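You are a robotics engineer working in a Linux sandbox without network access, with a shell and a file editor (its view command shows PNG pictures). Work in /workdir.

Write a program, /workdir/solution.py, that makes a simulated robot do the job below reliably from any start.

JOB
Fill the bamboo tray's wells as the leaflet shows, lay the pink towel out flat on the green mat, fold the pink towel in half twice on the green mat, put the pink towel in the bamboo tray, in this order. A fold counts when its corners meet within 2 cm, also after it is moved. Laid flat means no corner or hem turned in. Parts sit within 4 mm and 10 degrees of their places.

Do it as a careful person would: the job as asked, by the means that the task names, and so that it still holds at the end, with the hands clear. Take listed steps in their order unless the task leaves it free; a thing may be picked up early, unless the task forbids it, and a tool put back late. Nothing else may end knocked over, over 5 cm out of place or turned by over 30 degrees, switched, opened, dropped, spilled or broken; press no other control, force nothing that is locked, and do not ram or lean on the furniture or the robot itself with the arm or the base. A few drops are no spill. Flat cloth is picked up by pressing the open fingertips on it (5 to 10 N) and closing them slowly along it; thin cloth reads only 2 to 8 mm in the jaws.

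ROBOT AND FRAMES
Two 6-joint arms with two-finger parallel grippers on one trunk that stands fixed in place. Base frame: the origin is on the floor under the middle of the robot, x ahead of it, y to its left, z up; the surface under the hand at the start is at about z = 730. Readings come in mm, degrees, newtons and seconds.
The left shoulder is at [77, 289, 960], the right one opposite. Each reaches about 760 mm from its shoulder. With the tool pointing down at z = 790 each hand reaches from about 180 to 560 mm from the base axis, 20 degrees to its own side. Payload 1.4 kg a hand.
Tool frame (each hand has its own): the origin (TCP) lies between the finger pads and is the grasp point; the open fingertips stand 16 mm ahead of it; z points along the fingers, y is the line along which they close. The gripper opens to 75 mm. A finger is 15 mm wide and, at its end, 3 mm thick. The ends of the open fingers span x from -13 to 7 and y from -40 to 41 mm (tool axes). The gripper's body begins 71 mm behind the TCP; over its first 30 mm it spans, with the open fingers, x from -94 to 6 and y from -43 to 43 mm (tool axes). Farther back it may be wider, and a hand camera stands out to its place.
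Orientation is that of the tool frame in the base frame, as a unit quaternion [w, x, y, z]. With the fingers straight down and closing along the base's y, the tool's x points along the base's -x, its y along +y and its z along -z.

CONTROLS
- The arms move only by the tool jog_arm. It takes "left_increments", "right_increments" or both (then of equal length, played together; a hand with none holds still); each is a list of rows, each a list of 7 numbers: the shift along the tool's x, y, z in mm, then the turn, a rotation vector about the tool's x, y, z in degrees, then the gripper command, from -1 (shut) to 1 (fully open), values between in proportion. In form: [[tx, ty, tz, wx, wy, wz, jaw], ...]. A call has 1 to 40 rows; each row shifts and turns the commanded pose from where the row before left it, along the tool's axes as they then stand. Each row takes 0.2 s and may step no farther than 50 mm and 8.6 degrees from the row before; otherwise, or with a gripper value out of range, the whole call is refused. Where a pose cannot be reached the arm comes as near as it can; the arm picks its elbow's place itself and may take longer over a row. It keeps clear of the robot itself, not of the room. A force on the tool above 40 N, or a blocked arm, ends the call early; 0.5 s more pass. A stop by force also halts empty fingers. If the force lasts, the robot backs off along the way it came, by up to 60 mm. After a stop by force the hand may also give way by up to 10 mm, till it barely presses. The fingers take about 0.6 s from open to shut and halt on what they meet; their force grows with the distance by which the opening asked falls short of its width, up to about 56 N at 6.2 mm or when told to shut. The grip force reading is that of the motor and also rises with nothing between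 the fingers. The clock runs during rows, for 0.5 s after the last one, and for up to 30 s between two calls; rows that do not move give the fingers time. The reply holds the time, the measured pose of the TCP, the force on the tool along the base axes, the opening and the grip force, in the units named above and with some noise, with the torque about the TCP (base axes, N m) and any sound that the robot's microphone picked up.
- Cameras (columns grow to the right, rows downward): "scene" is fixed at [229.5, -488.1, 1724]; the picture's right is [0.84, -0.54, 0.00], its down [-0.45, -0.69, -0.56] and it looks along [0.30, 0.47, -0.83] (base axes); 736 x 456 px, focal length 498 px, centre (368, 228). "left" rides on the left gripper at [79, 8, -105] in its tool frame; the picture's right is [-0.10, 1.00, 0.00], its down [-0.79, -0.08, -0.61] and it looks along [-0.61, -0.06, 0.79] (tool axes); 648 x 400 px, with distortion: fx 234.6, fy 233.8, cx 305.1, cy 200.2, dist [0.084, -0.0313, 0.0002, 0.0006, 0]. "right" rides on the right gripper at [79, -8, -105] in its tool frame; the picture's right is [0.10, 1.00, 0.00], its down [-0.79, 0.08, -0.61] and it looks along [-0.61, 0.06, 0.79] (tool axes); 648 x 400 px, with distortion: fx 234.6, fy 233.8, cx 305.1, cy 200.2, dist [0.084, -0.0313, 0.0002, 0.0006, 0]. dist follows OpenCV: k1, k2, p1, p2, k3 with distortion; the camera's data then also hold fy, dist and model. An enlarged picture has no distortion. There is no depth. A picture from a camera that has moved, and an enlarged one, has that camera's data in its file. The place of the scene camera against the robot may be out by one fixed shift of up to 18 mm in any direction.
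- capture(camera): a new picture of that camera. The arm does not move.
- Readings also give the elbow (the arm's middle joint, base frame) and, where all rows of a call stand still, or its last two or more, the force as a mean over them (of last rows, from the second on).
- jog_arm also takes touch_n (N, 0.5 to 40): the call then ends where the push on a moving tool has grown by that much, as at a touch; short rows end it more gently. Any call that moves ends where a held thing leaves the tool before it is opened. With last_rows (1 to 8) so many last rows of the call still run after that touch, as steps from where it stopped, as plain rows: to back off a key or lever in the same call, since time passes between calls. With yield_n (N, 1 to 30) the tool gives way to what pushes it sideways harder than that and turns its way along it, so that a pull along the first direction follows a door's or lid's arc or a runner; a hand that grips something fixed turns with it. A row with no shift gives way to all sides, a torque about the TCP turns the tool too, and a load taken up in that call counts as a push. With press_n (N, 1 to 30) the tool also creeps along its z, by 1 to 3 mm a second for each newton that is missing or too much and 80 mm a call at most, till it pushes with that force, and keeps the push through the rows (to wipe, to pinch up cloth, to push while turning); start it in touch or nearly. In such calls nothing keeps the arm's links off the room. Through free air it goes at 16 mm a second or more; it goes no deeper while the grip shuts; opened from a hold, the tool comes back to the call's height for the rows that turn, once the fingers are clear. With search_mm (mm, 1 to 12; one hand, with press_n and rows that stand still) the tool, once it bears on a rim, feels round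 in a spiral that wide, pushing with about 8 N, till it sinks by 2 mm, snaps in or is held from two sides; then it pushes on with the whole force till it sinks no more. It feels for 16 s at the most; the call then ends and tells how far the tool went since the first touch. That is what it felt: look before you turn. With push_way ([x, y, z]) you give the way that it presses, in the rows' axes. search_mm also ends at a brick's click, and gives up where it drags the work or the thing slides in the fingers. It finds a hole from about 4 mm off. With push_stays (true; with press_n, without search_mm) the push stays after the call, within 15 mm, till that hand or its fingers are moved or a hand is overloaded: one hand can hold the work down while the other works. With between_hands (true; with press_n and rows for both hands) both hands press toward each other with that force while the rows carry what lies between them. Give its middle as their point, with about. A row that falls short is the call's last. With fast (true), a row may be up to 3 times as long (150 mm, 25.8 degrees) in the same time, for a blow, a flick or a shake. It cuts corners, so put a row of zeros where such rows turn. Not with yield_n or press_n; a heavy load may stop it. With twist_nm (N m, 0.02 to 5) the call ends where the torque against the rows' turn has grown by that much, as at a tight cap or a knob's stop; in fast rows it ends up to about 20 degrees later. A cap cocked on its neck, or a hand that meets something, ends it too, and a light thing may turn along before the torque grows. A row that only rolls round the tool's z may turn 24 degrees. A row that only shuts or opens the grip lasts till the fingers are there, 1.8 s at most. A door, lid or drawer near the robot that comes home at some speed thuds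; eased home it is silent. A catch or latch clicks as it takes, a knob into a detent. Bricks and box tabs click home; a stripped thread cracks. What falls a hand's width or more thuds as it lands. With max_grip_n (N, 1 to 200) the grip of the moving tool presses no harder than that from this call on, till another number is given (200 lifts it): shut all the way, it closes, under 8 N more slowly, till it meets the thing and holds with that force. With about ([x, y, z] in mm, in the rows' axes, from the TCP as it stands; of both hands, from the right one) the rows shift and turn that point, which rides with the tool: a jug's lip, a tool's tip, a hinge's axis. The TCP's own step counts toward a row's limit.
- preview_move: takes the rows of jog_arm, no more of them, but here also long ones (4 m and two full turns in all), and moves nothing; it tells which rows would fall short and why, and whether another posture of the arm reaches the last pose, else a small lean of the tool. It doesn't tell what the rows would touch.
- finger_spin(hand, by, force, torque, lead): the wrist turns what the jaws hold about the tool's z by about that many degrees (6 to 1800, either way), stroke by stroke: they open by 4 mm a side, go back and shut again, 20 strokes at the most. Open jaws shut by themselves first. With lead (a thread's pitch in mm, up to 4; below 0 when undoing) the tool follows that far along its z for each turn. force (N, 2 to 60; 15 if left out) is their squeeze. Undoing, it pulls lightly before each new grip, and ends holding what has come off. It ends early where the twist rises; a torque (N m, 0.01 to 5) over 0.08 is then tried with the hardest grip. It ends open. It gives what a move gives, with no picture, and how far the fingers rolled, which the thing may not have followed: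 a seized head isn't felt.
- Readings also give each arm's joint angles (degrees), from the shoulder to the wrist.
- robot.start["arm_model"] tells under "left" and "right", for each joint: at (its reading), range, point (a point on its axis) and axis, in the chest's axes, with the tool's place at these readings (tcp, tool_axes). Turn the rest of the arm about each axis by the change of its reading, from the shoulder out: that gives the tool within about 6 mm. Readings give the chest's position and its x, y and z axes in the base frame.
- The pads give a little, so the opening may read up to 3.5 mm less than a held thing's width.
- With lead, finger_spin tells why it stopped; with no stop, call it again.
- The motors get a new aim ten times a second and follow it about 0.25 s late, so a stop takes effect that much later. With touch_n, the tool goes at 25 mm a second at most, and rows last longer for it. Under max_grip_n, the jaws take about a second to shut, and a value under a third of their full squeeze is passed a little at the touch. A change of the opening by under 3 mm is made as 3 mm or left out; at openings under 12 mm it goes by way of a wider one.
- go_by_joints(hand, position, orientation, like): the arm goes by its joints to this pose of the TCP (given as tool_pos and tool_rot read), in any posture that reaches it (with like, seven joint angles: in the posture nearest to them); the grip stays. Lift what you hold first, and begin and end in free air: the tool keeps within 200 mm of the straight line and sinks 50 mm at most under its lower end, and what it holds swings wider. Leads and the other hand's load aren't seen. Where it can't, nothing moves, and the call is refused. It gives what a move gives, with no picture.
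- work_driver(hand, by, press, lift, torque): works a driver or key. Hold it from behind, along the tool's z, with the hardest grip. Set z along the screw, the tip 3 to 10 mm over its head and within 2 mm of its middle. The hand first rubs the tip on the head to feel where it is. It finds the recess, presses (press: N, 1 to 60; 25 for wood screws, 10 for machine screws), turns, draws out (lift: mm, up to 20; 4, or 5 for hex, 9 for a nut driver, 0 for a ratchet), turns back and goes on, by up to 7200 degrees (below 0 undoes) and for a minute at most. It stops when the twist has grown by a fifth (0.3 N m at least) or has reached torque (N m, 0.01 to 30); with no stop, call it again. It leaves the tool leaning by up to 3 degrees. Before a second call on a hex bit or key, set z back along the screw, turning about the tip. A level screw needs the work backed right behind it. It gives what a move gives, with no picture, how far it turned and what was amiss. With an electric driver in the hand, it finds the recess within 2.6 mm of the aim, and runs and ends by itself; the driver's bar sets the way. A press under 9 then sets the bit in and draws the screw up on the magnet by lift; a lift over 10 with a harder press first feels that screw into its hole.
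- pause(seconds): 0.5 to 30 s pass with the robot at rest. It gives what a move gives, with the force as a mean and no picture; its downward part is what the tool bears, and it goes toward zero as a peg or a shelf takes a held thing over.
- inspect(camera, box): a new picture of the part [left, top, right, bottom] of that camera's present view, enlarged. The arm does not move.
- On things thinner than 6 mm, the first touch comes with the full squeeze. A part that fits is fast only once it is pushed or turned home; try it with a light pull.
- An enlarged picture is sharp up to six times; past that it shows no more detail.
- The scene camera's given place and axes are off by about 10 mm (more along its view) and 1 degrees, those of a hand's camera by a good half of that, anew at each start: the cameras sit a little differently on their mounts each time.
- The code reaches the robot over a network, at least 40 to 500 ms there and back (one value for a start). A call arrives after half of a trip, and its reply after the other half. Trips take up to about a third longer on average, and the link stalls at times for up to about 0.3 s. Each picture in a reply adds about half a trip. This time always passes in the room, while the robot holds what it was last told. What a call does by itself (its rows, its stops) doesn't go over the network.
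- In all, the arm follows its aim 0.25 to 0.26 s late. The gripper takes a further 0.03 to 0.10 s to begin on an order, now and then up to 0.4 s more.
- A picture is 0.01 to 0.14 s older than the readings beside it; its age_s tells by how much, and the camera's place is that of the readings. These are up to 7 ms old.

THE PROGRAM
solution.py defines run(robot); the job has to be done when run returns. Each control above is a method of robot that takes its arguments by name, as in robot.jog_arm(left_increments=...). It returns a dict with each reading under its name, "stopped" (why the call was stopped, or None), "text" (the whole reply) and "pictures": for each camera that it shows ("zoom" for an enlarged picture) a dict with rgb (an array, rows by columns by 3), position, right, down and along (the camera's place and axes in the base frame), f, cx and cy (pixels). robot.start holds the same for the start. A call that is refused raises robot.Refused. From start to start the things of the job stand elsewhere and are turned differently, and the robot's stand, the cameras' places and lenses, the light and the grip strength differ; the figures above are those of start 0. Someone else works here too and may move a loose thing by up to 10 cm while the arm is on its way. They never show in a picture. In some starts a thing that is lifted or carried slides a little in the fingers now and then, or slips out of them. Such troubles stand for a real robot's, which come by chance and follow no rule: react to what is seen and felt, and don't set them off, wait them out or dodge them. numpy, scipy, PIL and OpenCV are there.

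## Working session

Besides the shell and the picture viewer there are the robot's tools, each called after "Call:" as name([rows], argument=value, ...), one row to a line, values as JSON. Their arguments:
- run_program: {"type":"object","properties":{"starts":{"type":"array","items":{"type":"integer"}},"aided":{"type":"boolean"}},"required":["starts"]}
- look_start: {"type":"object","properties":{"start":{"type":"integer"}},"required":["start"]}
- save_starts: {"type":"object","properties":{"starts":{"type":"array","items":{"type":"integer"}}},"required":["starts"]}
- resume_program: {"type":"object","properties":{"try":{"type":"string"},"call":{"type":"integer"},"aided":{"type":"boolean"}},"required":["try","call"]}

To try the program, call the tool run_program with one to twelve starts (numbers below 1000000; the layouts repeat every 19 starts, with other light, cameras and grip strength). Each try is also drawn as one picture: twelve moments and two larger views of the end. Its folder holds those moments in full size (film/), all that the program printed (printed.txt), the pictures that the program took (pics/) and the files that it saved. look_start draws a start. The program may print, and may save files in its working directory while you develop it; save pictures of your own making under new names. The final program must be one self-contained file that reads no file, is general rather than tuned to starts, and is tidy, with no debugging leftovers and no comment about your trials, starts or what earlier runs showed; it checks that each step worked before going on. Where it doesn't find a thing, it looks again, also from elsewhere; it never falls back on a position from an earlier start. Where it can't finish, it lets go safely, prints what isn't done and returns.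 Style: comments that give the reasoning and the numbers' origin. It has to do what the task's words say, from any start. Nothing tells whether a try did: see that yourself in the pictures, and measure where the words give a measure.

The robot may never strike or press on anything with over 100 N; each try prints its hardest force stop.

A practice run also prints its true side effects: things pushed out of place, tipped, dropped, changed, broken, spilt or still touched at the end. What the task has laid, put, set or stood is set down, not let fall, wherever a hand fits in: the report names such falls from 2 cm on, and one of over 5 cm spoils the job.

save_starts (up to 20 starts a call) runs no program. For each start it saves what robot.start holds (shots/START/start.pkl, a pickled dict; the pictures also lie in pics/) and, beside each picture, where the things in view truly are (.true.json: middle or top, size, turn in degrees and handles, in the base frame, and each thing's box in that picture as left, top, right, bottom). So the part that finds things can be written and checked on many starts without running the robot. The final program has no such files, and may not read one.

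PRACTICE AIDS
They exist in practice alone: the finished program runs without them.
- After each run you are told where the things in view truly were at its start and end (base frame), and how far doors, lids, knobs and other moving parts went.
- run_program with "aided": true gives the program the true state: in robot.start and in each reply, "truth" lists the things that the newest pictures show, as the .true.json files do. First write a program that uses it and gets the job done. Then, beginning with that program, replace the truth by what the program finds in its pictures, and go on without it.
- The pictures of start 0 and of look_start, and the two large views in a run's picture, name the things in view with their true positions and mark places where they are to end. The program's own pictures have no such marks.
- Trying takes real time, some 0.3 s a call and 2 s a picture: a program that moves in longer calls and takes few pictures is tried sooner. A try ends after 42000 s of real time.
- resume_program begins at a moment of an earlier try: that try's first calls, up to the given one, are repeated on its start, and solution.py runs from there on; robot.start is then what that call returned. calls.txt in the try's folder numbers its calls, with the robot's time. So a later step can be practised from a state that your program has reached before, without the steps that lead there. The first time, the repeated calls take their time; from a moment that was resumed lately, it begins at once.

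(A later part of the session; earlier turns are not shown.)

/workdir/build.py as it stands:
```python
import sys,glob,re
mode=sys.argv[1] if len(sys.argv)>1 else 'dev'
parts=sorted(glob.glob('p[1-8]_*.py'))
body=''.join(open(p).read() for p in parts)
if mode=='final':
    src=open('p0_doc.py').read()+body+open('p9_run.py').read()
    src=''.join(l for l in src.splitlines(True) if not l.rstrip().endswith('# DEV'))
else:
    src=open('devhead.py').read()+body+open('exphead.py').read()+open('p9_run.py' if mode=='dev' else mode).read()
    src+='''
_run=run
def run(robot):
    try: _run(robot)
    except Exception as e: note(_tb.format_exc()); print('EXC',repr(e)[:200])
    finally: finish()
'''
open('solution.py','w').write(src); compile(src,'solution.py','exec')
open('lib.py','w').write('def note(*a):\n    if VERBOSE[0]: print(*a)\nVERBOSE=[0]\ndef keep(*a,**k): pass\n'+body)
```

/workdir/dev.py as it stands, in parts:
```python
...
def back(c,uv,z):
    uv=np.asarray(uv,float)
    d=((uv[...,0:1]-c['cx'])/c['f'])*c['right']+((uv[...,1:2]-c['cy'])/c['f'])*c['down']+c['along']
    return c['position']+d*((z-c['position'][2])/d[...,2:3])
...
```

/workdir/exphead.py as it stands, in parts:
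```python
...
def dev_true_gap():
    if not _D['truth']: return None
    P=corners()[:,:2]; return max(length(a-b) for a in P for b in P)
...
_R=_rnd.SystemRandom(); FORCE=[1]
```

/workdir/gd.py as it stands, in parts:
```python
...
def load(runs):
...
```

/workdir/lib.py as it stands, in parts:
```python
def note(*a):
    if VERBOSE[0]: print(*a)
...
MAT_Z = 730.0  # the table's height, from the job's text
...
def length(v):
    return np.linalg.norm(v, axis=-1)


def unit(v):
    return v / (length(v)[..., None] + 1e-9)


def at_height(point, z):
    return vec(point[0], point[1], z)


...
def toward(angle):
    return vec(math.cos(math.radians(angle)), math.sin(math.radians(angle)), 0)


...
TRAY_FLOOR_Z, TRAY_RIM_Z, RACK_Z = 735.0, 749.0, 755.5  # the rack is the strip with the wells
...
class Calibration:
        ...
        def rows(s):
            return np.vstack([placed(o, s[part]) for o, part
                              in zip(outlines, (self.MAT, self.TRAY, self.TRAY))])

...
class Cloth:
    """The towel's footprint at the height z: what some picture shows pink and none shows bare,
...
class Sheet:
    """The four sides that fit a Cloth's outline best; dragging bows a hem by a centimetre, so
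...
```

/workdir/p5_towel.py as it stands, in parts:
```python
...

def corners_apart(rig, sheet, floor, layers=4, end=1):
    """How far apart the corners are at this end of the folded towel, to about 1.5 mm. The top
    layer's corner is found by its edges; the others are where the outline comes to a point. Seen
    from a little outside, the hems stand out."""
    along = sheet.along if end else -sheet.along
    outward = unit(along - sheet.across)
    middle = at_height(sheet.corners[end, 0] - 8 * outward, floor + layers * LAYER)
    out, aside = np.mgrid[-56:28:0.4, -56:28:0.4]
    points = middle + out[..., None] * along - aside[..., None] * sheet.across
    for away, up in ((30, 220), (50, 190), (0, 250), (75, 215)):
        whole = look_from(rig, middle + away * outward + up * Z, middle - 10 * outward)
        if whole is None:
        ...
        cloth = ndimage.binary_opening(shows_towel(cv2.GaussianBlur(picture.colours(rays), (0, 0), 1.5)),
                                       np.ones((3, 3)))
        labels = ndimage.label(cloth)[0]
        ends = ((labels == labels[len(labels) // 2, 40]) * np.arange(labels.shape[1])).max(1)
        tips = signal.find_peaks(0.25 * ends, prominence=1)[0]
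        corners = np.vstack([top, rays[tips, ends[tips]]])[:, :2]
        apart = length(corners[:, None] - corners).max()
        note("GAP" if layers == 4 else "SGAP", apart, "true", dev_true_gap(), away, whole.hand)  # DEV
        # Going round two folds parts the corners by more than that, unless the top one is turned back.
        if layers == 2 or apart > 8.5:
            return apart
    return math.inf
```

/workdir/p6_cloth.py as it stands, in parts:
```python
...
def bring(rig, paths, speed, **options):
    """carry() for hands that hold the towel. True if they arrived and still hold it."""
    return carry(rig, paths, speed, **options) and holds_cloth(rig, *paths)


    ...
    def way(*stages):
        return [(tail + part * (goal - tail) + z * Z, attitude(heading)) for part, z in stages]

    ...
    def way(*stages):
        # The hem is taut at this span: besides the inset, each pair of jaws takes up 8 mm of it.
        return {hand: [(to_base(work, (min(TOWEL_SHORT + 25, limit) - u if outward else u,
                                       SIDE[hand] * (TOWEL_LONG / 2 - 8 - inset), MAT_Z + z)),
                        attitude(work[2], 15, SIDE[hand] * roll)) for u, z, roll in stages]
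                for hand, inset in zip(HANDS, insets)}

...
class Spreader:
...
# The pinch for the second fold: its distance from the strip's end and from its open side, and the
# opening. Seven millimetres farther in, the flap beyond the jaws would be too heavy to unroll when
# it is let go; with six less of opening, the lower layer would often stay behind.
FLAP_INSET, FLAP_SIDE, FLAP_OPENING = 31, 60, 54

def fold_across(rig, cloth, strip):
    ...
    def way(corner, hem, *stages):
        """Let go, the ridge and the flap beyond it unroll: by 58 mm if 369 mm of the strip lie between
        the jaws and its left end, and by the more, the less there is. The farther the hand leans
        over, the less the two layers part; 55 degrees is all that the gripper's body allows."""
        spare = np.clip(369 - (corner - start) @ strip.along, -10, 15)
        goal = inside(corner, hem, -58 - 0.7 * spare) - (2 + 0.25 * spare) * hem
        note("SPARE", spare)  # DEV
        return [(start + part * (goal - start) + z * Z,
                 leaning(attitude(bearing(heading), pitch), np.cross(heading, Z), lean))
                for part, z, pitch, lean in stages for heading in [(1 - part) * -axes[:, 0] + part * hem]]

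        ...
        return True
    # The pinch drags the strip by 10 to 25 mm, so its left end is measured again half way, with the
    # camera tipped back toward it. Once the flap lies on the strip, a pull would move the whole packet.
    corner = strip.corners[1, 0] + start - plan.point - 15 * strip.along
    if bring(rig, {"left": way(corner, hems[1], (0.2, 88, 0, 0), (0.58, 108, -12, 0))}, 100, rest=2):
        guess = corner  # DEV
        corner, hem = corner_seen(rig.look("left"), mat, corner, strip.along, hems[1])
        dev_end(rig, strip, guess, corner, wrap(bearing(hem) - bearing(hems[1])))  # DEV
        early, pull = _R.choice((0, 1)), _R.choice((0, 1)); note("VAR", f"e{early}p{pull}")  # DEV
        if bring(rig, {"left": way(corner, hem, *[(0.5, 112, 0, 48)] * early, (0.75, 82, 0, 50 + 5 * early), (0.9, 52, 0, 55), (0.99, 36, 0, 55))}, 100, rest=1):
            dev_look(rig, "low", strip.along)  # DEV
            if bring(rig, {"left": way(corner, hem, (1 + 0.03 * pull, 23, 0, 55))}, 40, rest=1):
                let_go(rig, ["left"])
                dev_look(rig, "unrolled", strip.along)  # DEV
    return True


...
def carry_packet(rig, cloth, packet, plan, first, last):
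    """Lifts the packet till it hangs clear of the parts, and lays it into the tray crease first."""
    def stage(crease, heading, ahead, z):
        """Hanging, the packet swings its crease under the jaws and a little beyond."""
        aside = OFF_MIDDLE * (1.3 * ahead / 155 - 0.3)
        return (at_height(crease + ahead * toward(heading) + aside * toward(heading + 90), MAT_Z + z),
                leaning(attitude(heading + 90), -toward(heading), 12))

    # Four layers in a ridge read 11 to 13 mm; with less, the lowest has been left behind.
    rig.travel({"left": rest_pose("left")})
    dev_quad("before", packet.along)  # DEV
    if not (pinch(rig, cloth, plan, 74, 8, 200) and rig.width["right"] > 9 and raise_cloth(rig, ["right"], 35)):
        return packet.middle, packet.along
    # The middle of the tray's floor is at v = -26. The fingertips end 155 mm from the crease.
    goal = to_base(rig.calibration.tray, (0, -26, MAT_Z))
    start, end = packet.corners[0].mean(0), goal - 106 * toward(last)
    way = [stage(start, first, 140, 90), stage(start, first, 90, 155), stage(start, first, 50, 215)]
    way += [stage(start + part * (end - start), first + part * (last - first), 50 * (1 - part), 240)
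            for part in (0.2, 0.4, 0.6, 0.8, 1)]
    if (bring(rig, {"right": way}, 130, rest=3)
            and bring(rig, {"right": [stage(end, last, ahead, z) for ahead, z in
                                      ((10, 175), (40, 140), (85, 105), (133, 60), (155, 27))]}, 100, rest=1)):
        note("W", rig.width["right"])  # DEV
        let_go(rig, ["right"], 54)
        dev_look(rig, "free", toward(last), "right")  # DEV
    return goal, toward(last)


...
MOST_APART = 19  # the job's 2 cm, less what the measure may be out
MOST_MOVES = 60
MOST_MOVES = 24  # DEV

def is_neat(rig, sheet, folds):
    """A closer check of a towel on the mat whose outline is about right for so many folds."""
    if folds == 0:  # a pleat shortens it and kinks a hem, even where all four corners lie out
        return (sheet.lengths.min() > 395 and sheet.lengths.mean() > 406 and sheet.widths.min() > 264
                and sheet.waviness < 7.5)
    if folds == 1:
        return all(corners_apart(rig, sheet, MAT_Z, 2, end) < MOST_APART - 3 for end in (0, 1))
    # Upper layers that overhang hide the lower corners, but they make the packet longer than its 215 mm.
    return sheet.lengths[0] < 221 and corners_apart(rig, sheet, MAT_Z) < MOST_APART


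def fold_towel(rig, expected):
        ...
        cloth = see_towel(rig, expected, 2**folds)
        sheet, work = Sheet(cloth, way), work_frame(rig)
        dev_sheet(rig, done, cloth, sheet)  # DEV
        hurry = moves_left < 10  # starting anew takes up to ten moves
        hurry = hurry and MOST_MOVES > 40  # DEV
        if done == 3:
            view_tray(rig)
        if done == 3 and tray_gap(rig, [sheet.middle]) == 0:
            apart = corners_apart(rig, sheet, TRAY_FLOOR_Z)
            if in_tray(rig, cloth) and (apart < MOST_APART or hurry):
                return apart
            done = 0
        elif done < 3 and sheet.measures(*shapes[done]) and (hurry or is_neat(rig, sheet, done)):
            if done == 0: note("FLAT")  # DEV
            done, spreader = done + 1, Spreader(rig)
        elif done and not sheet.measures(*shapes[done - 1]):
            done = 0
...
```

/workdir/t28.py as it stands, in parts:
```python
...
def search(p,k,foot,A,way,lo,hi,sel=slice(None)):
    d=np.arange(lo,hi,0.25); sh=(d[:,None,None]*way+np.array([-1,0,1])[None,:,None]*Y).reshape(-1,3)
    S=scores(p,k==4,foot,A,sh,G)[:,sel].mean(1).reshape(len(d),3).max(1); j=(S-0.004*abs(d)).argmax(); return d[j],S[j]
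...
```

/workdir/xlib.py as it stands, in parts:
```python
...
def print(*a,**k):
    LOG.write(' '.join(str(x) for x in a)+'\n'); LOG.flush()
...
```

```bash
cd /workdir && python3 fl.py 104 105 106 108 109 110 && cat > t107.py <<'E'
import pickle,numpy as np,re
from lib import *
np.set_printoptions(suppress=True,linewidth=200,precision=1)
R=pickle.load(open('flips.pkl','rb')); rows=[]
def sheet(o,way):
    c=Cloth.__new__(Cloth); c.outline=o; return Sheet(c,way)
for d in R:
    if int(d['run'][:3])<109: continue
    B,S,E,U=(d[k][d['idx']] for k in 'BSEU'); al=unit(at_height(B[0]+B[1]-B[2]-B[3],0)); A=np.stack([al,np.cross(al,Z)]).T
    m=lambda P:(P[:2]@A).mean(0); q=(U-U[0])@A
    L=[l for l in open(f"runs/{d['run']}/log.txt") if l[0]=='#' and d['n']-14<int(l.split()[0][1:])<=d['n']]
    v=[re.search(r'VAR e(\d)p(\d)',l) for l in L]; v=[x for x in v if x]; sp=[float(l.split()[-1]) for l in L if 'SPARE' in l]
    end=[l for l in L if 'END drag' in l][-1]
    r=dict(run=int(d['run'][:3]),name=d['run'][-3:],e=int(v[-1][1]) if v else 0,p=int(v[-1][2]) if v else 0,spare=sp[-1],gap=q[2,0]-q[3,0],c=(q[2,0]+q[3,0])/2,cx=(q[2,1]+q[3,1])/2,gx=q[3,1]-q[2,1],drag=(m(B)-m(S))[0],dragx=(m(B)-m(S))[1],
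      in3=((d['t0']-B[2])@A)[0],in4=((d['t0']-B[3])@A)[0],r=((B[2]-B[3])@A)[0],l=q[1,0],lx=q[1,1],rx=((B[2]-B[3])@A)[1],x3=((d['t0']-B[2])@A)[1],x4=((d['t0']-B[3])@A)[1],mx=max(length(a-b) for a in q for b in q),w=d['we'],swing=float(re.search(r'swing (\S+)',end)[1]),
      s3=((d['t0']-S[2])@A)[0],s4=((d['t0']-S[3])@A)[0],sx3=((d['t0']-S[2])@A)[1],sx4=((d['t0']-S[3])@A)[1],back=d['back'])
    r['ok']=not(d['back'] or abs(r['gap'])>30 or abs(q[1]).max()>17 or abs((B[2]-B[3])@A).max()>17 or abs(q[2]).max()>40); rows.append(r)
G=[r for r in rows if r['ok']]
X={k:np.array([r[k] for r in G]) for k in rows[0]}; X['new']=1.0*(X['run']>=110)
def fit(y,names,m=None):
    m=np.ones(len(X[y]),bool) if m is None else m; y0=y; y=X[y][m]
    M=np.c_[np.ones(len(y)),np.column_stack([X[n][m]-(X[n][m].mean() if n not in 'ep' else 0) for n in names])]; w=np.ones(len(y))
    for _ in range(10):
        b=np.linalg.lstsq(M*w[:,None],y*w,rcond=None)[0]; r=y-M@b; w=1/np.sqrt(1+(r/6)**2)
    se=r.std()*np.sqrt(np.diag(np.linalg.pinv(M.T@M)))
    print(y0,len(y),' '.join(f'{n} {x:.2f}±{e:.2f}' for n,x,e in zip(['c']+names,b,se))+f" sd {y.std():.1f} -> {r.std():.1f}")
if __name__=='__main__':
  for r in sorted(rows,key=lambda r:(not r['ok'],r['drag'])):
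    if r['run']==110: print(r['name'],f"e{r['e']}p{r['p']}",*[f"{k} {r[k]:3.0f}" for k in('drag','spare','in3','in4','x3','x4','r','l','gap','c','cx','gx','swing','mx')],r['w'],'' if r['ok'] else 'BAD',r['back']*'back')
  n=X['new']>0
  for y in('gap','c','cx'):
    fit(y,['e','p','drag'],n); fit(y,['e','p','spare'],n); fit(y,['e','p','spare','r','new']); 
  fit('cx',['e','p','spare','x4','swing','lx','new']); fit('c',['e','p','spare','in4','swing','l','new']); print({k:round(X[k][n].mean(),1) for k in X if k not in('name',)})
E
python3 t107.py
```

```text
165
168 e0p0 drag   9 spare   3 in3  35 in4  32 x3  52 x4  50 r  -3 l  -0 gap  20 c  -2 cx  -0 gx   1 swing  -2 mx  20 7.9  
179 e0p1 drag  11 spare -10 in3  26 in4  29 x3  57 x4  52 r   4 l   1 gap  15 c  -1 cx   3 gx   4 swing   1 mx  15 8.2  
166 e0p0 drag  11 spare -10 in3  28 in4  35 x3  53 x4  51 r   7 l   5 gap   7 c  -1 cx  -1 gx   2 swing  -1 mx  10 8.0  
165 e1p1 drag  12 spare -10 in3  30 in4  33 x3  54 x4  48 r   3 l   1 gap   7 c   0 cx  -6 gx   3 swing   0 mx   8 8.2  
163 e0p1 drag  12 spare -10 in3  29 in4  34 x3  51 x4  46 r   5 l   2 gap  16 c  -5 cx  -4 gx   2 swing   2 mx  16 8.2  
165 e1p1 drag  12 spare  -9 in3  31 in4  37 x3  47 x4  46 r   6 l   4 gap   6 c  -2 cx  -3 gx   3 swing   1 mx   9 7.7  
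161 e1p0 drag  12 spare -10 in3  27 in4  32 x3  51 x4  48 r   5 l   5 gap   9 c  -5 cx -11 gx   0 swing   0 mx  15 7.6  
162 e0p1 drag  12 spare -10 in3  29 in4  34 x3  51 x4  50 r   5 l   3 gap   8 c   1 cx  -8 gx   2 swing   2 mx  10 7.3  
163 e1p0 drag  13 spare -10 in3  25 in4  32 x3  52 x4  46 r   8 l   4 gap  10 c  -2 cx   2 gx   0 swing   2 mx  13 8.4  
164 e1p1 drag  13 spare -10 in3  25 in4  35 x3  54 x4  38 r  10 l   7 gap   6 c   5 cx  -6 gx  13 swing   3 mx  14 6.8  
170 e0p1 drag  13 spare -10 in3  22 in4  35 x3  49 x4  48 r  13 l   7 gap  14 c   6 cx   2 gx   0 swing   1 mx  14 8.2  
179 e0p1 drag  14 spare -10 in3  28 in4  34 x3  57 x4  51 r   6 l   6 gap   7 c  -3 cx  -7 gx   4 swing  -0 mx  12 7.8  
170 e0p1 drag  14 spare -10 in3  28 in4  30 x3  55 x4  54 r   2 l   2 gap  14 c  -0 cx  -9 gx   0 swing   2 mx  14 8.6  
170 e1p0 drag  14 spare  -9 in3  28 in4  31 x3  56 x4  52 r   3 l   1 gap  15 c   0 cx -12 gx   2 swing   2 mx  15 8.2  
168 e1p1 drag  15 spare -10 in3  27 in4  34 x3  54 x4  48 r   7 l   6 gap   4 c   2 cx  -2 gx   5 swing  -0 mx   8 8.4  
165 e1p0 drag  15 spare  -6 in3  31 in4  35 x3  53 x4  46 r   4 l   3 gap  10 c  -4 cx  -9 gx   2 swing   1 mx  12 8.0  
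162 e1p0 drag  16 spare  -8 in3  28 in4  30 x3  51 x4  51 r   2 l   2 gap  16 c   1 cx  -6 gx  -0 swing   4 mx  16 8.2  
169 e1p0 drag  16 spare  -6 in3  22 in4  33 x3  49 x4  52 r  11 l   3 gap  12 c  -4 cx  -1 gx   0 swing   2 mx  14 7.9  
169 e1p0 drag  16 spare -10 in3  27 in4  31 x3  54 x4  47 r   4 l   1 gap  16 c   2 cx   4 gx  -1 swing   1 mx  16 7.9  
162 e0p1 drag  22 spare  -3 in3  28 in4  32 x3  52 x4  50 r   4 l  -1 gap  13 c  11 cx  -3 gx  -1 swing   0 mx  19 7.9  
179 e1p0 drag  22 spare  -2 in3  24 in4  26 x3  57 x4  52 r   2 l   1 gap  22 c  -5 cx  -4 gx   7 swing   0 mx  23 8.2  
175 e1p0 drag  23 spare   2 in3  29 in4  31 x3  55 x4  47 r   2 l  -1 gap  10 c  -0 cx  -9 gx   6 swing   3 mx  13 8.0  
161 e0p0 drag  23 spare   3 in3  29 in4  31 x3  52 x4  47 r   2 l  -0 gap  17 c  -3 cx   3 gx   6 swing   4 mx  18 7.8  
162 e1p1 drag  23 spare  -1 in3  28 in4  30 x3  51 x4  49 r   2 l   1 gap  12 c  13 cx  -8 gx  -2 swing   4 mx  20 8.9  
163 e1p1 drag  24 spare  -3 in3  26 in4  29 x3  54 x4  48 r   3 l  -1 gap  20 c   5 cx   4 gx   6 swing   0 mx  21 7.2  
167 e0p0 drag  24 spare   0 in3  27 in4  30 x3  50 x4  45 r   3 l   1 gap  13 c  -6 cx  -5 gx   7 swing   2 mx  15 7.6  
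175 e1p1 drag  25 spare   1 in3  24 in4  31 x3  55 x4  48 r   7 l  -1 gap  19 c  -1 cx   7 gx   2 swing   6 mx  20 7.1  
167 e0p1 drag  26 spare   1 in3  26 in4  30 x3  52 x4  45 r   4 l   1 gap  15 c  -2 cx -10 gx   4 swing   4 mx  16 8.3  
164 e1p1 drag  20 spare  13 in3  39 in4  26 x3  43 x4  43 r -13 l  -8 gap  32 c  -6 cx  -3 gx  -8 swing   0 mx  33 9.5 BAD 
179 e1p1 drag  21 spare   0 in3  27 in4  28 x3  61 x4  55 r   1 l  -1 gap  70 c -30 cx  -2 gx   9 swing  -2 mx  70 8.2 BAD 
179 e1p1 drag  22 spare   0 in3  24 in4  32 x3  58 x4  40 r   8 l   2 gap  24 c  -1 cx   5 gx  14 swing   0 mx  28 8.2 BAD 
175 e0p1 drag  24 spare  -0 in3  20 in4  26 x3  50 x4  54 r   6 l  -4 gap  47 c -20 cx  -6 gx -17 swing   3 mx  49 5.5 BAD 
161 e1p0 drag  24 spare   3 in3  29 in4  30 x3  49 x4  47 r   1 l  -1 gap 104 c -53 cx   8 gx  43 swing   2 mx 113 8.7 BAD 
gap 28 c 14.54±1.57 e -2.03±1.59 p -2.37±1.57 drag 0.41±0.15 sd 4.7 -> 4.0
gap 28 c 13.82±1.57 e -1.56±1.57 p -1.45±1.59 spare 0.47±0.16 sd 4.7 -> 4.0
gap 62 c 15.45±0.71 e -1.30±1.38 p -1.53±1.40 spare 0.21±0.09 r -0.53±0.19 new -1.35±1.50 sd 4.7 -> 3.5
c 28 c -3.51±1.52 e 1.84±1.54 p 3.43±1.52 drag 0.02±0.14 sd 4.5 -> 3.9
c 28 c -3.53±1.56 e 1.86±1.56 p 3.42±1.58 spare 0.01±0.16 sd 4.5 -> 3.9
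c 62 c -3.07±0.90 e 1.22±1.76 p 2.65±1.77 spare -0.22±0.12 r 0.00±0.24 new -0.54±1.90 sd 4.9 -> 4.4
cx 28 c -2.91±2.02 e -1.00±2.05 p -1.03±2.02 drag -0.12±0.19 sd 5.1 -> 5.2
cx 28 c -3.01±2.02 e -1.03±2.01 p -0.59±2.04 spare 0.02±0.21 sd 5.1 -> 5.1
cx 62 c -3.55±0.95 e -1.01±1.86 p -0.76±1.88 spare 0.19±0.13 r 0.70±0.25 new 0.55±2.02 sd 5.0 -> 4.7
cx 62 c -4.47±0.75 e 0.95±1.50 p 0.13±1.46 spare 0.26±0.10 x4 -0.39±0.15 swing -0.62±0.33 lx 1.11±0.16 new -1.16±1.75 sd 5.0 -> 3.6
c 62 c -3.23±0.87 e 1.81±1.73 p 3.12±1.71 spare -0.17±0.14 in4 -0.32±0.22 swing -0.43±0.38 l 0.12±0.35 new -1.48±1.94 sd 4.9 -> 4.3
{'run': np.float64(110.0), 'e': np.float64(0.6), 'p': np.float64(0.5), 'spare': np.float64(-6.0), 'gap': np.float64(12.6), 'c': np.float64(-0.0), 'cx': np.float64(-3.5), 'gx': np.float64(2.8), 'drag': np.float64(16.4), 'dragx': np.float64(4.5), 'in3': np.float64(27.4), 'in4': np.float64(32.0), 'r': np.float64(4.6), 'l': np.float64(2.1), 'lx': np.float64(-5.9), 'rx': np.float64(-4.4), 'x3': np.float64(52.8), 'x4': np.float64(48.4), 'mx': np.float64(14.9), 'w': np.float64(7.9), 'swing': np.float64(1.6), 's3': np.float64(29.5), 's4': np.float64(24.6), 'sx3': np.float64(40.8), 'sx4': np.float64(42.4), 'back': np.float64(0.0), 'ok': np.float64(1.0), 'new': np.float64(1.0)}
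```

```bash
cd /workdir && python3 t103.py | cut -c1-150 | awk '{print}' | sort | grep -E '^(110|109|[0-9]+ \[)' | cut -d'|' -f1-3
```

```text
109143  P   2, -8   2, -9 -17, -8 | dT  -5,  1  -4,  4   1,  8 | m16 pin -47, 49 w15.8 dir -154    4 
109143  P   4, -7   5, -9 -15, -7 | dT   3, -2   1, -4   5, -9 | m19 pin -38, 45 w12.9 dir -167    3 
109145  P  -0, -4   8,  2 -12,  2 | dT   5, -1   2, -5   7,  2 | m17 pin -45, 59 w15.2 dir -149   -3 
109147  P   2, -7   9, -2  -9, -2 | dT   4, -0   2, -1   4, -7 | m17 pin -37, 48 w11.9 dir -157   -3 
109147  P -27, 15   6,  1 -13, -1 | dT  16, -1  -7, -4  -0, -8 | m23 pin -44, 52 w12.4 dir -158    1 
109148  P   1, -5  -7, -6 -17, -1 | dT  12,  2  16,  4  17, -0 | m13 pin -42, 50 w11.8 dir -154   -3 
109148  P  -2, -4  -1,  5 -16,  6 | dT  13,  5  10,  2  13, -5 | m14 pin -45, 56 w12.2 dir -159   -1 
109150  P   1, -5   6, -7 -12, -5 | dT  10,  1   5, -7  10,-11 | m18 pin -42, 49 w13.0 dir -164    4 
109150  P   2,-10   7,-10 -14, -7 | dT   7,  1   6, -1  14, -6 | m17 pin -40, 44 w12.5 dir -165    3 
109152  P   1, -9   4,-12 -14,-11 | dT  12,  4   6, -0  11, -4 | m19 pin -43, 44 w13.1 dir -162    2 
109152  P  -1, -8  -5,-12 -19,-10 | dT   5,  4   1, -6  -2,-12 | m31 pin -44, 45 w15.0 dir -166    3 
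109153  P   0, -8  20, -6   3,-10 | dT   1,  3  -1, -3   2,  8 | m20 pin -31, 51 w14.4 dir -150    2 
109153  P   2, -8  10, -5  -8, -4 | dT  -7,  1   6,  2   9,  5 | m21 pin -43, 57 w13.0 dir -143    5 
109157  P   2, -7   5, -2 -12, -2 | dT   7,  5   2,  1   8,  3 | m13 pin -41, 56 w12.5 dir -151  -84 
109157  P  -2, -9   2,-12 -17,-11 | dT  12,  6   4,  0   6,  1 | m21 pin -50, 51 w13.9 dir -147  -88 
109159  P   1, -5   6, -6  -8, -7 | dT   7,  3   2, -4   1,-11 | m21 pin -40, 49 w12.6 dir -157   14 
109159  P  -3,-13   5, -6 -11, -3 | dT  -3, -2   2, -0   7,  2 | m16 pin -47, 51 w12.9 dir -144   18 
109160  P   3,-14   6,-19 -10,-19 | dT   4,  3  -4, -2  -1, -6 | m27 pin -46, 44 w13.9 dir -145 -107 
110161  P   4, -7  -2,-13 -15,-15 | dT   6,  7   5,  8   6, 12 | m19 pin -51, 49 w14.0 dir -136    0 
110162  P   0, -8  16,-11  -4,-11 | dT  -6, -5  -4, -3  -0, -4 | m18 pin -38, 52 w12.5 dir -127   10 
110162  P   4, -5   4, -9  -5, -9 | dT  10,  3  16,  4  21,  6 | m21 pin -44, 54 w13.5 dir -153    6 
110163  P   2, -7   3, -5 -15, -7 | dT   4, -1   3, -4   2, -3 | m19 pin -45, 55 w14.1 dir -144    2 
110163  P   3, -5   1, -0 -10, -1 | dT   8,  4  12,  1  13,  4 | m13 pin -46, 59 w15.6 dir -145    7 
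110164  P   7,-10   7,-13  -5, -2 | dT   4,  1   2, -1   6,  0 | m17 pin -42, 51 w14.8 dir -147    1 
110165  P   1, -7   3, -9  -6, -8 | dT   2,  2   5, -3   4, -0 | m14 pin -46, 53 w13.2 dir -141    4 
110165  P   3, -6  -0, -5 -10, -6 | dT   5,  5   3, -1   1,  0 | m18 pin -46, 53 w14.2 dir -134   -1 
110165  P   3,-10  -1,-12 -16,-10 | dT   8,  0  12, -7  13, -4 | m21 pin -47, 49 w14.2 dir -137    1 
110166  P   4, -3  -0, -4 -10, -3 | dT   6, -0  13,  2  19,  4 | m13 pin -45, 61 w12.5 dir -154    0 
110167  P   1, -9  -1,-11 -19, -6 | dT  11,  0  13, -1  19,  3 | m16 pin -53, 48 w12.7 dir -139   -3 
110168  P   5, -6   3, -5  -5, -2 | dT   6,  4  11,  3  13,  5 | m14 pin -44, 55 w13.4 dir -143    0 
110169  P   3, -4   1, -3 -16, -4 | dT   8,  1  10, -2  17,  2 | m13 pin -47, 55 w14.2 dir -136    5 
110170  P   2, -7   7,-10  -9,-11 | dT   7,  6   4,  4   5,  2 | m15 pin -47, 45 w13.2 dir -141    4 
110175  P  -1,-10   4,-13 -11,-10 | dT   1, -0   2, -0   3, -0 | m15 pin -47, 45 w14.1 dir -143  -84 
110179  P   6, -8  -1,-12  -9, -9 | dT   7,  6   9,  5  12,  5 | m12 pin -44, 44 w12.9 dir -125 -111 
56 [ 0.1 -0.1 -0.8 -1.1 -3.2 -3.3] [0.6 0.6 1.1 1.  7.6 1.9]
56 [ 6.6  2.   5.7 -0.6  8.9 -0.3] [5.3 3.2 6.1 3.9 6.5 5.9]
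```

```bash
cd /workdir && cat > t108.py <<'E'
import pickle,numpy as np,re
from lib import *
np.set_printoptions(suppress=True,linewidth=200,precision=1)
R=pickle.load(open('flips.pkl','rb')); rows=[]
for d in R:
    B,S,E,U=(d[k][d['idx']] for k in 'BSEU'); al=unit(at_height(B[0]+B[1]-B[2]-B[3],0)); A=np.stack([al,np.cross(al,Z)]).T
    m=lambda P:(P[:2]@A).mean(0); q=(U-U[0])@A
    if d['back'] or abs((B[2]-B[3])@A).max()>17 or abs((B[1]-B[0])@A).max()>17: continue
    rows.append((int(d['run'][:3]),((d['t0']-B[3])@A)[0],((d['t0']-B[2])@A)[0],(m(B)-m(S))[0],q[2,0]-q[3,0],max(length(a-b) for a in q for b in q),((B[2]-B[3])@A)[0],((d['t0']-B[3])@A)[1]))
X=np.array(rows)
for name,M in(('skew',np.isin(X[:,0],(104,110))),('none',np.isin(X[:,0],(105,106,109))),('108',X[:,0]==108)):
  print(name)
  for lo,hi in((20,28),(28,30),(30,32),(32,34),(34,36),(36,45)):
    m=M&(X[:,1]>=lo)&(X[:,1]<hi); g=m&(abs(X[:,4])<30)
    if m.any(): print(' ',lo,hi,'n',m.sum(),'turned',(m&~g).sum(),'low %.2f'%(X[m,3]<18).mean(),'gap %.1f'%X[g,4].mean(),'r %.1f'%X[m,6].mean(),'in3 %.1f'%X[m,2].mean(),np.sort(X[m,3]).round().astype(int).tolist())
g=(abs(X[:,4])<30)&(X[:,0]!=108)
for y,nm in((1.0*(X[:,3]<18),'low'),(X[:,4],'gap')):
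    M=np.c_[np.ones(len(X)),X[:,1]-32,X[:,2]-28,X[:,7]-46,np.isin(X[:,0],(104,110))][g]; b=np.linalg.lstsq(M,y[g],rcond=None)[0]; r=y[g]-M@b
    print(nm,'c in4 in3 x4 skew',np.round(b,3).tolist(),np.round(r.std()*np.sqrt(np.diag(np.linalg.inv(M.T@M))),3).tolist())
E
python3 t108.py
```

```text
skew
  20 28 n 4 turned 3 low 0.00 gap 21.7 r -1.1 in3 27.4 [20, 21, 22, 24]
  28 30 n 5 turned 1 low 0.20 gap 15.7 r 2.9 in3 26.6 [11, 24, 24, 24, 26]
  30 32 n 11 turned 0 low 0.45 gap 15.2 r 2.7 in3 28.3 [9, 14, 14, 16, 16, 20, 22, 23, 23, 23, 25]
  32 34 n 10 turned 0 low 1.00 gap 8.1 r 6.0 in3 27.0 [12, 12, 12, 12, 12, 13, 13, 14, 16, 18]
  34 36 n 10 turned 0 low 1.00 gap 8.6 r 7.4 in3 27.6 [11, 12, 12, 12, 13, 13, 13, 14, 15, 15]
  36 45 n 6 turned 1 low 1.00 gap 10.9 r 6.2 in3 31.0 [10, 11, 12, 12, 12, 12]
none
  20 28 n 3 turned 0 low 0.00 gap 19.6 r -0.4 in3 27.7 [22, 23, 24]
  28 30 n 13 turned 0 low 0.08 gap 18.4 r 3.1 in3 26.1 [12, 21, 23, 24, 24, 25, 25, 25, 25, 27, 28, 28, 28]
  30 32 n 27 turned 1 low 0.52 gap 16.5 r 3.0 in3 27.9 [12, 12, 12, 13, 13, 13, 13, 14, 15, 15, 17, 17, 17, 18, 18, 20, 21, 21, 21, 21, 22, 22, 22, 23, 24, 24, 25]
  32 34 n 24 turned 3 low 0.38 gap 16.1 r 3.2 in3 29.7 [13, 13, 13, 14, 14, 15, 17, 17, 18, 19, 19, 19, 20, 20, 21, 21, 22, 23, 24, 24, 24, 24, 24, 27]
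  34 36 n 11 turned 0 low 0.55 gap 11.7 r 3.6 in3 31.3 [10, 11, 13, 13, 13, 17, 20, 20, 22, 24, 25]
  36 45 n 5 turned 1 low 1.00 gap 10.2 r 6.3 in3 32.8 [8, 10, 10, 11, 11]
108
  20 28 n 2 turned 0 low 1.00 gap 25.5 r -9.9 in3 35.9 [15, 18]
  28 30 n 2 turned 0 low 0.50 gap 17.5 r 4.4 in3 24.9 [14, 22]
  30 32 n 5 turned 1 low 0.60 gap 16.1 r 2.8 in3 28.3 [11, 11, 11, 19, 22]
  32 34 n 6 turned 1 low 0.83 gap 19.0 r 5.2 in3 28.3 [11, 15, 16, 16, 17, 18]
  34 36 n 1 turned 0 low 1.00 gap 10.0 r 3.0 in3 31.6 [12]
  36 45 n 1 turned 1 low 1.00 gap nan r 11.8 in3 24.4 [9]
low c in4 in3 x4 skew [0.474, 0.099, -0.025, 0.012, 0.167] [0.054, 0.018, 0.017, 0.009, 0.093]
gap c in4 in3 x4 skew [15.336, -1.154, 0.372, -0.068, -2.513] [0.509, 0.167, 0.164, 0.087, 0.886]/workdir/t108.py:15: RuntimeWarning: Mean of empty slice.
  if m.any(): print(' ',lo,hi,'n',m.sum(),'turned',(m&~g).sum(),'low %.2f'%(X[m,3]<18).mean(),'gap %.1f'%X[g,4].mean(),'r %.1f'%X[m,6].mean(),'in3 %.1f'%X[m,2].mean(),np.sort(X[m,3]).round().astype(int).tolist())
numpy/_core/_methods.py:144: RuntimeWarning: invalid value encountered in scalar divide
  ret = ret.dtype.type(ret / rcount)
```

```bash
cd /workdir && cp p6_cloth.py p6_110.txt && python3 - <<'E'
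s=open('p6_cloth.py').read()
def rep(a,b,n=1):
    global s
    assert s.count(a)==n,(a,s.count(a)); s=s.replace(a,b)
rep('''# opening. Seven millimetres farther in, the flap beyond the jaws would be too heavy to unroll when
# it is let go; with six less of opening, the lower layer would often stay behind.
FLAP_INSET, FLAP_SIDE, FLAP_OPENING = 31, 60, 54''','''# opening. Four millimetres nearer the end, the ridge would run across the whole strip and part the
# layers; six farther in, the flap beyond the jaws would be too heavy to unroll when it is let go.
# With six less of opening, the lower layer would often stay behind.
FLAP_INSET, FLAP_SIDE, FLAP_OPENING = 34, 60, 54''')
rep("unroll: by 58 mm if","unroll: by 60 mm if")
rep("strip.along, -10, 15)","strip.along, -12, 15)")
rep("-58 - 0.7 * spare) - (2 + 0.25 * spare) * hem","-60 - 0.7 * spare) - 0.25 * spare * hem")
rep('''        early, pull = _R.choice((0, 1)), _R.choice((0, 1)); note("VAR", f"e{early}p{pull}")  # DEV
        if bring(rig, {"left": way(corner, hem, *[(0.5, 112, 0, 48)] * early, (0.75, 82, 0, 50 + 5 * early), (0.9, 52, 0, 55), (0.99, 36, 0, 55))}, 100, rest=1):
''','''        if bring(rig, {"left": way(corner, hem, (0.5, 112, 0, 48), (0.75, 82, 0, 55), (0.9, 52, 0, 55),
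                                   (0.99, 36, 0, 55))}, 100, rest=1):
''')
rep("(1 + 0.03 * pull, 23, 0, 55)","(1, 23, 0, 55)")
rep("def stage(crease, heading, ahead, z):","def stage(crease, heading, ahead, z, lean=12):")
rep("-toward(heading), 12))","-toward(heading), lean))")
rep('''    if (bring(rig, {"right": way}, 130, rest=3)
            and bring(rig, {"right": [stage(end, last, ahead, z) for ahead, z in
                                      ((10, 175), (40, 140), (85, 105), (133, 60), (155, 27))]}, 100, rest=1)):
''','''    back = _R.choice((-3, -18)); note("VAR", f"lean{back}")  # DEV
    laying = (10, 175, 12), (40, 140, back), (85, 105, back), (133, 60, back), (155, 27, 12)
    if (bring(rig, {"right": way}, 130, rest=3)
            and bring(rig, {"right": [stage(end, last, *place) for place in laying]}, 100, rest=1)):
''')
rep("corners_apart(rig, sheet, MAT_Z, 2, end) <","corners_apart(rig, sheet, MAT_Z, 0, 2, end) <")
rep('''    # Upper layers that overhang hide the lower corners, but they make the packet longer than its 215 mm.
    return sheet.lengths[0] < 221 and corners_apart(rig, sheet, MAT_Z) < MOST_APART''',
'''    # Upper layers that overhang hide the lower corners, but they make the packet longer than its 215 mm.
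    # Going round both folds sets the top corner back by 8 mm at least, unless its flap has not unrolled.
    return sheet.lengths[0] < 222 and corners_apart(rig, sheet, MAT_Z, 7.5) < MOST_APART''')
rep("corners_apart(rig, sheet, TRAY_FLOOR_Z)","corners_apart(rig, sheet, TRAY_FLOOR_Z, 3)")
rep("MOST_MOVES = 60\n","MOST_MOVES = 90\n")
open('p6_cloth.py','w').write(s)
s=open('p5_towel.py').read()
rep("def corners_apart(rig, sheet, floor, layers=4, end=1):","def corners_apart(rig, sheet, floor, least, layers=4, end=1):")
rep('''    from a little outside, the hems stand out."""''','''    from a little outside, the hems stand out. Less than `least` is taken for a corner not seen."""''')
rep('''        # Going round two folds parts the corners by more than that, unless the top one is turned back.
        if layers == 2 or apart > 8.5:
''','''        if apart >= least:
''')
open('p5_towel.py','w').write(s)
E
cat > exp_head.txt <<'E'
MOST_MOVES=19
_ca,_un,_st=corners_apart,unfold,see_towel
_N=[0,0]
def see_towel(*a):
    _N[0]+=1; return _st(*a)
def corners_apart(rig,packet,floor,least,layers=4,end=1):
    a=_ca(rig,packet,floor,least,layers,end)
    if floor>MAT_Z+1 and a<MOST_APART:
        note('DONE',_N[0],a,dev_true_gap()); print('DONE at move',_N[0],'gate',round(a,1),'true',round(dev_true_gap(),1)); _N[1]=1
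        if _N[0]<MOST_MOVES-8: return 30
    return a
def unfold(rig,cloth,packet,work):
    if _N[0]>MOST_MOVES-6: raise SystemError('enough')
    return _un(rig,cloth,packet,work)
E
cat exp_head.txt p9_run.py > exp_full.py && python3 build.py exp_full.py
```

```text
(no output)
```

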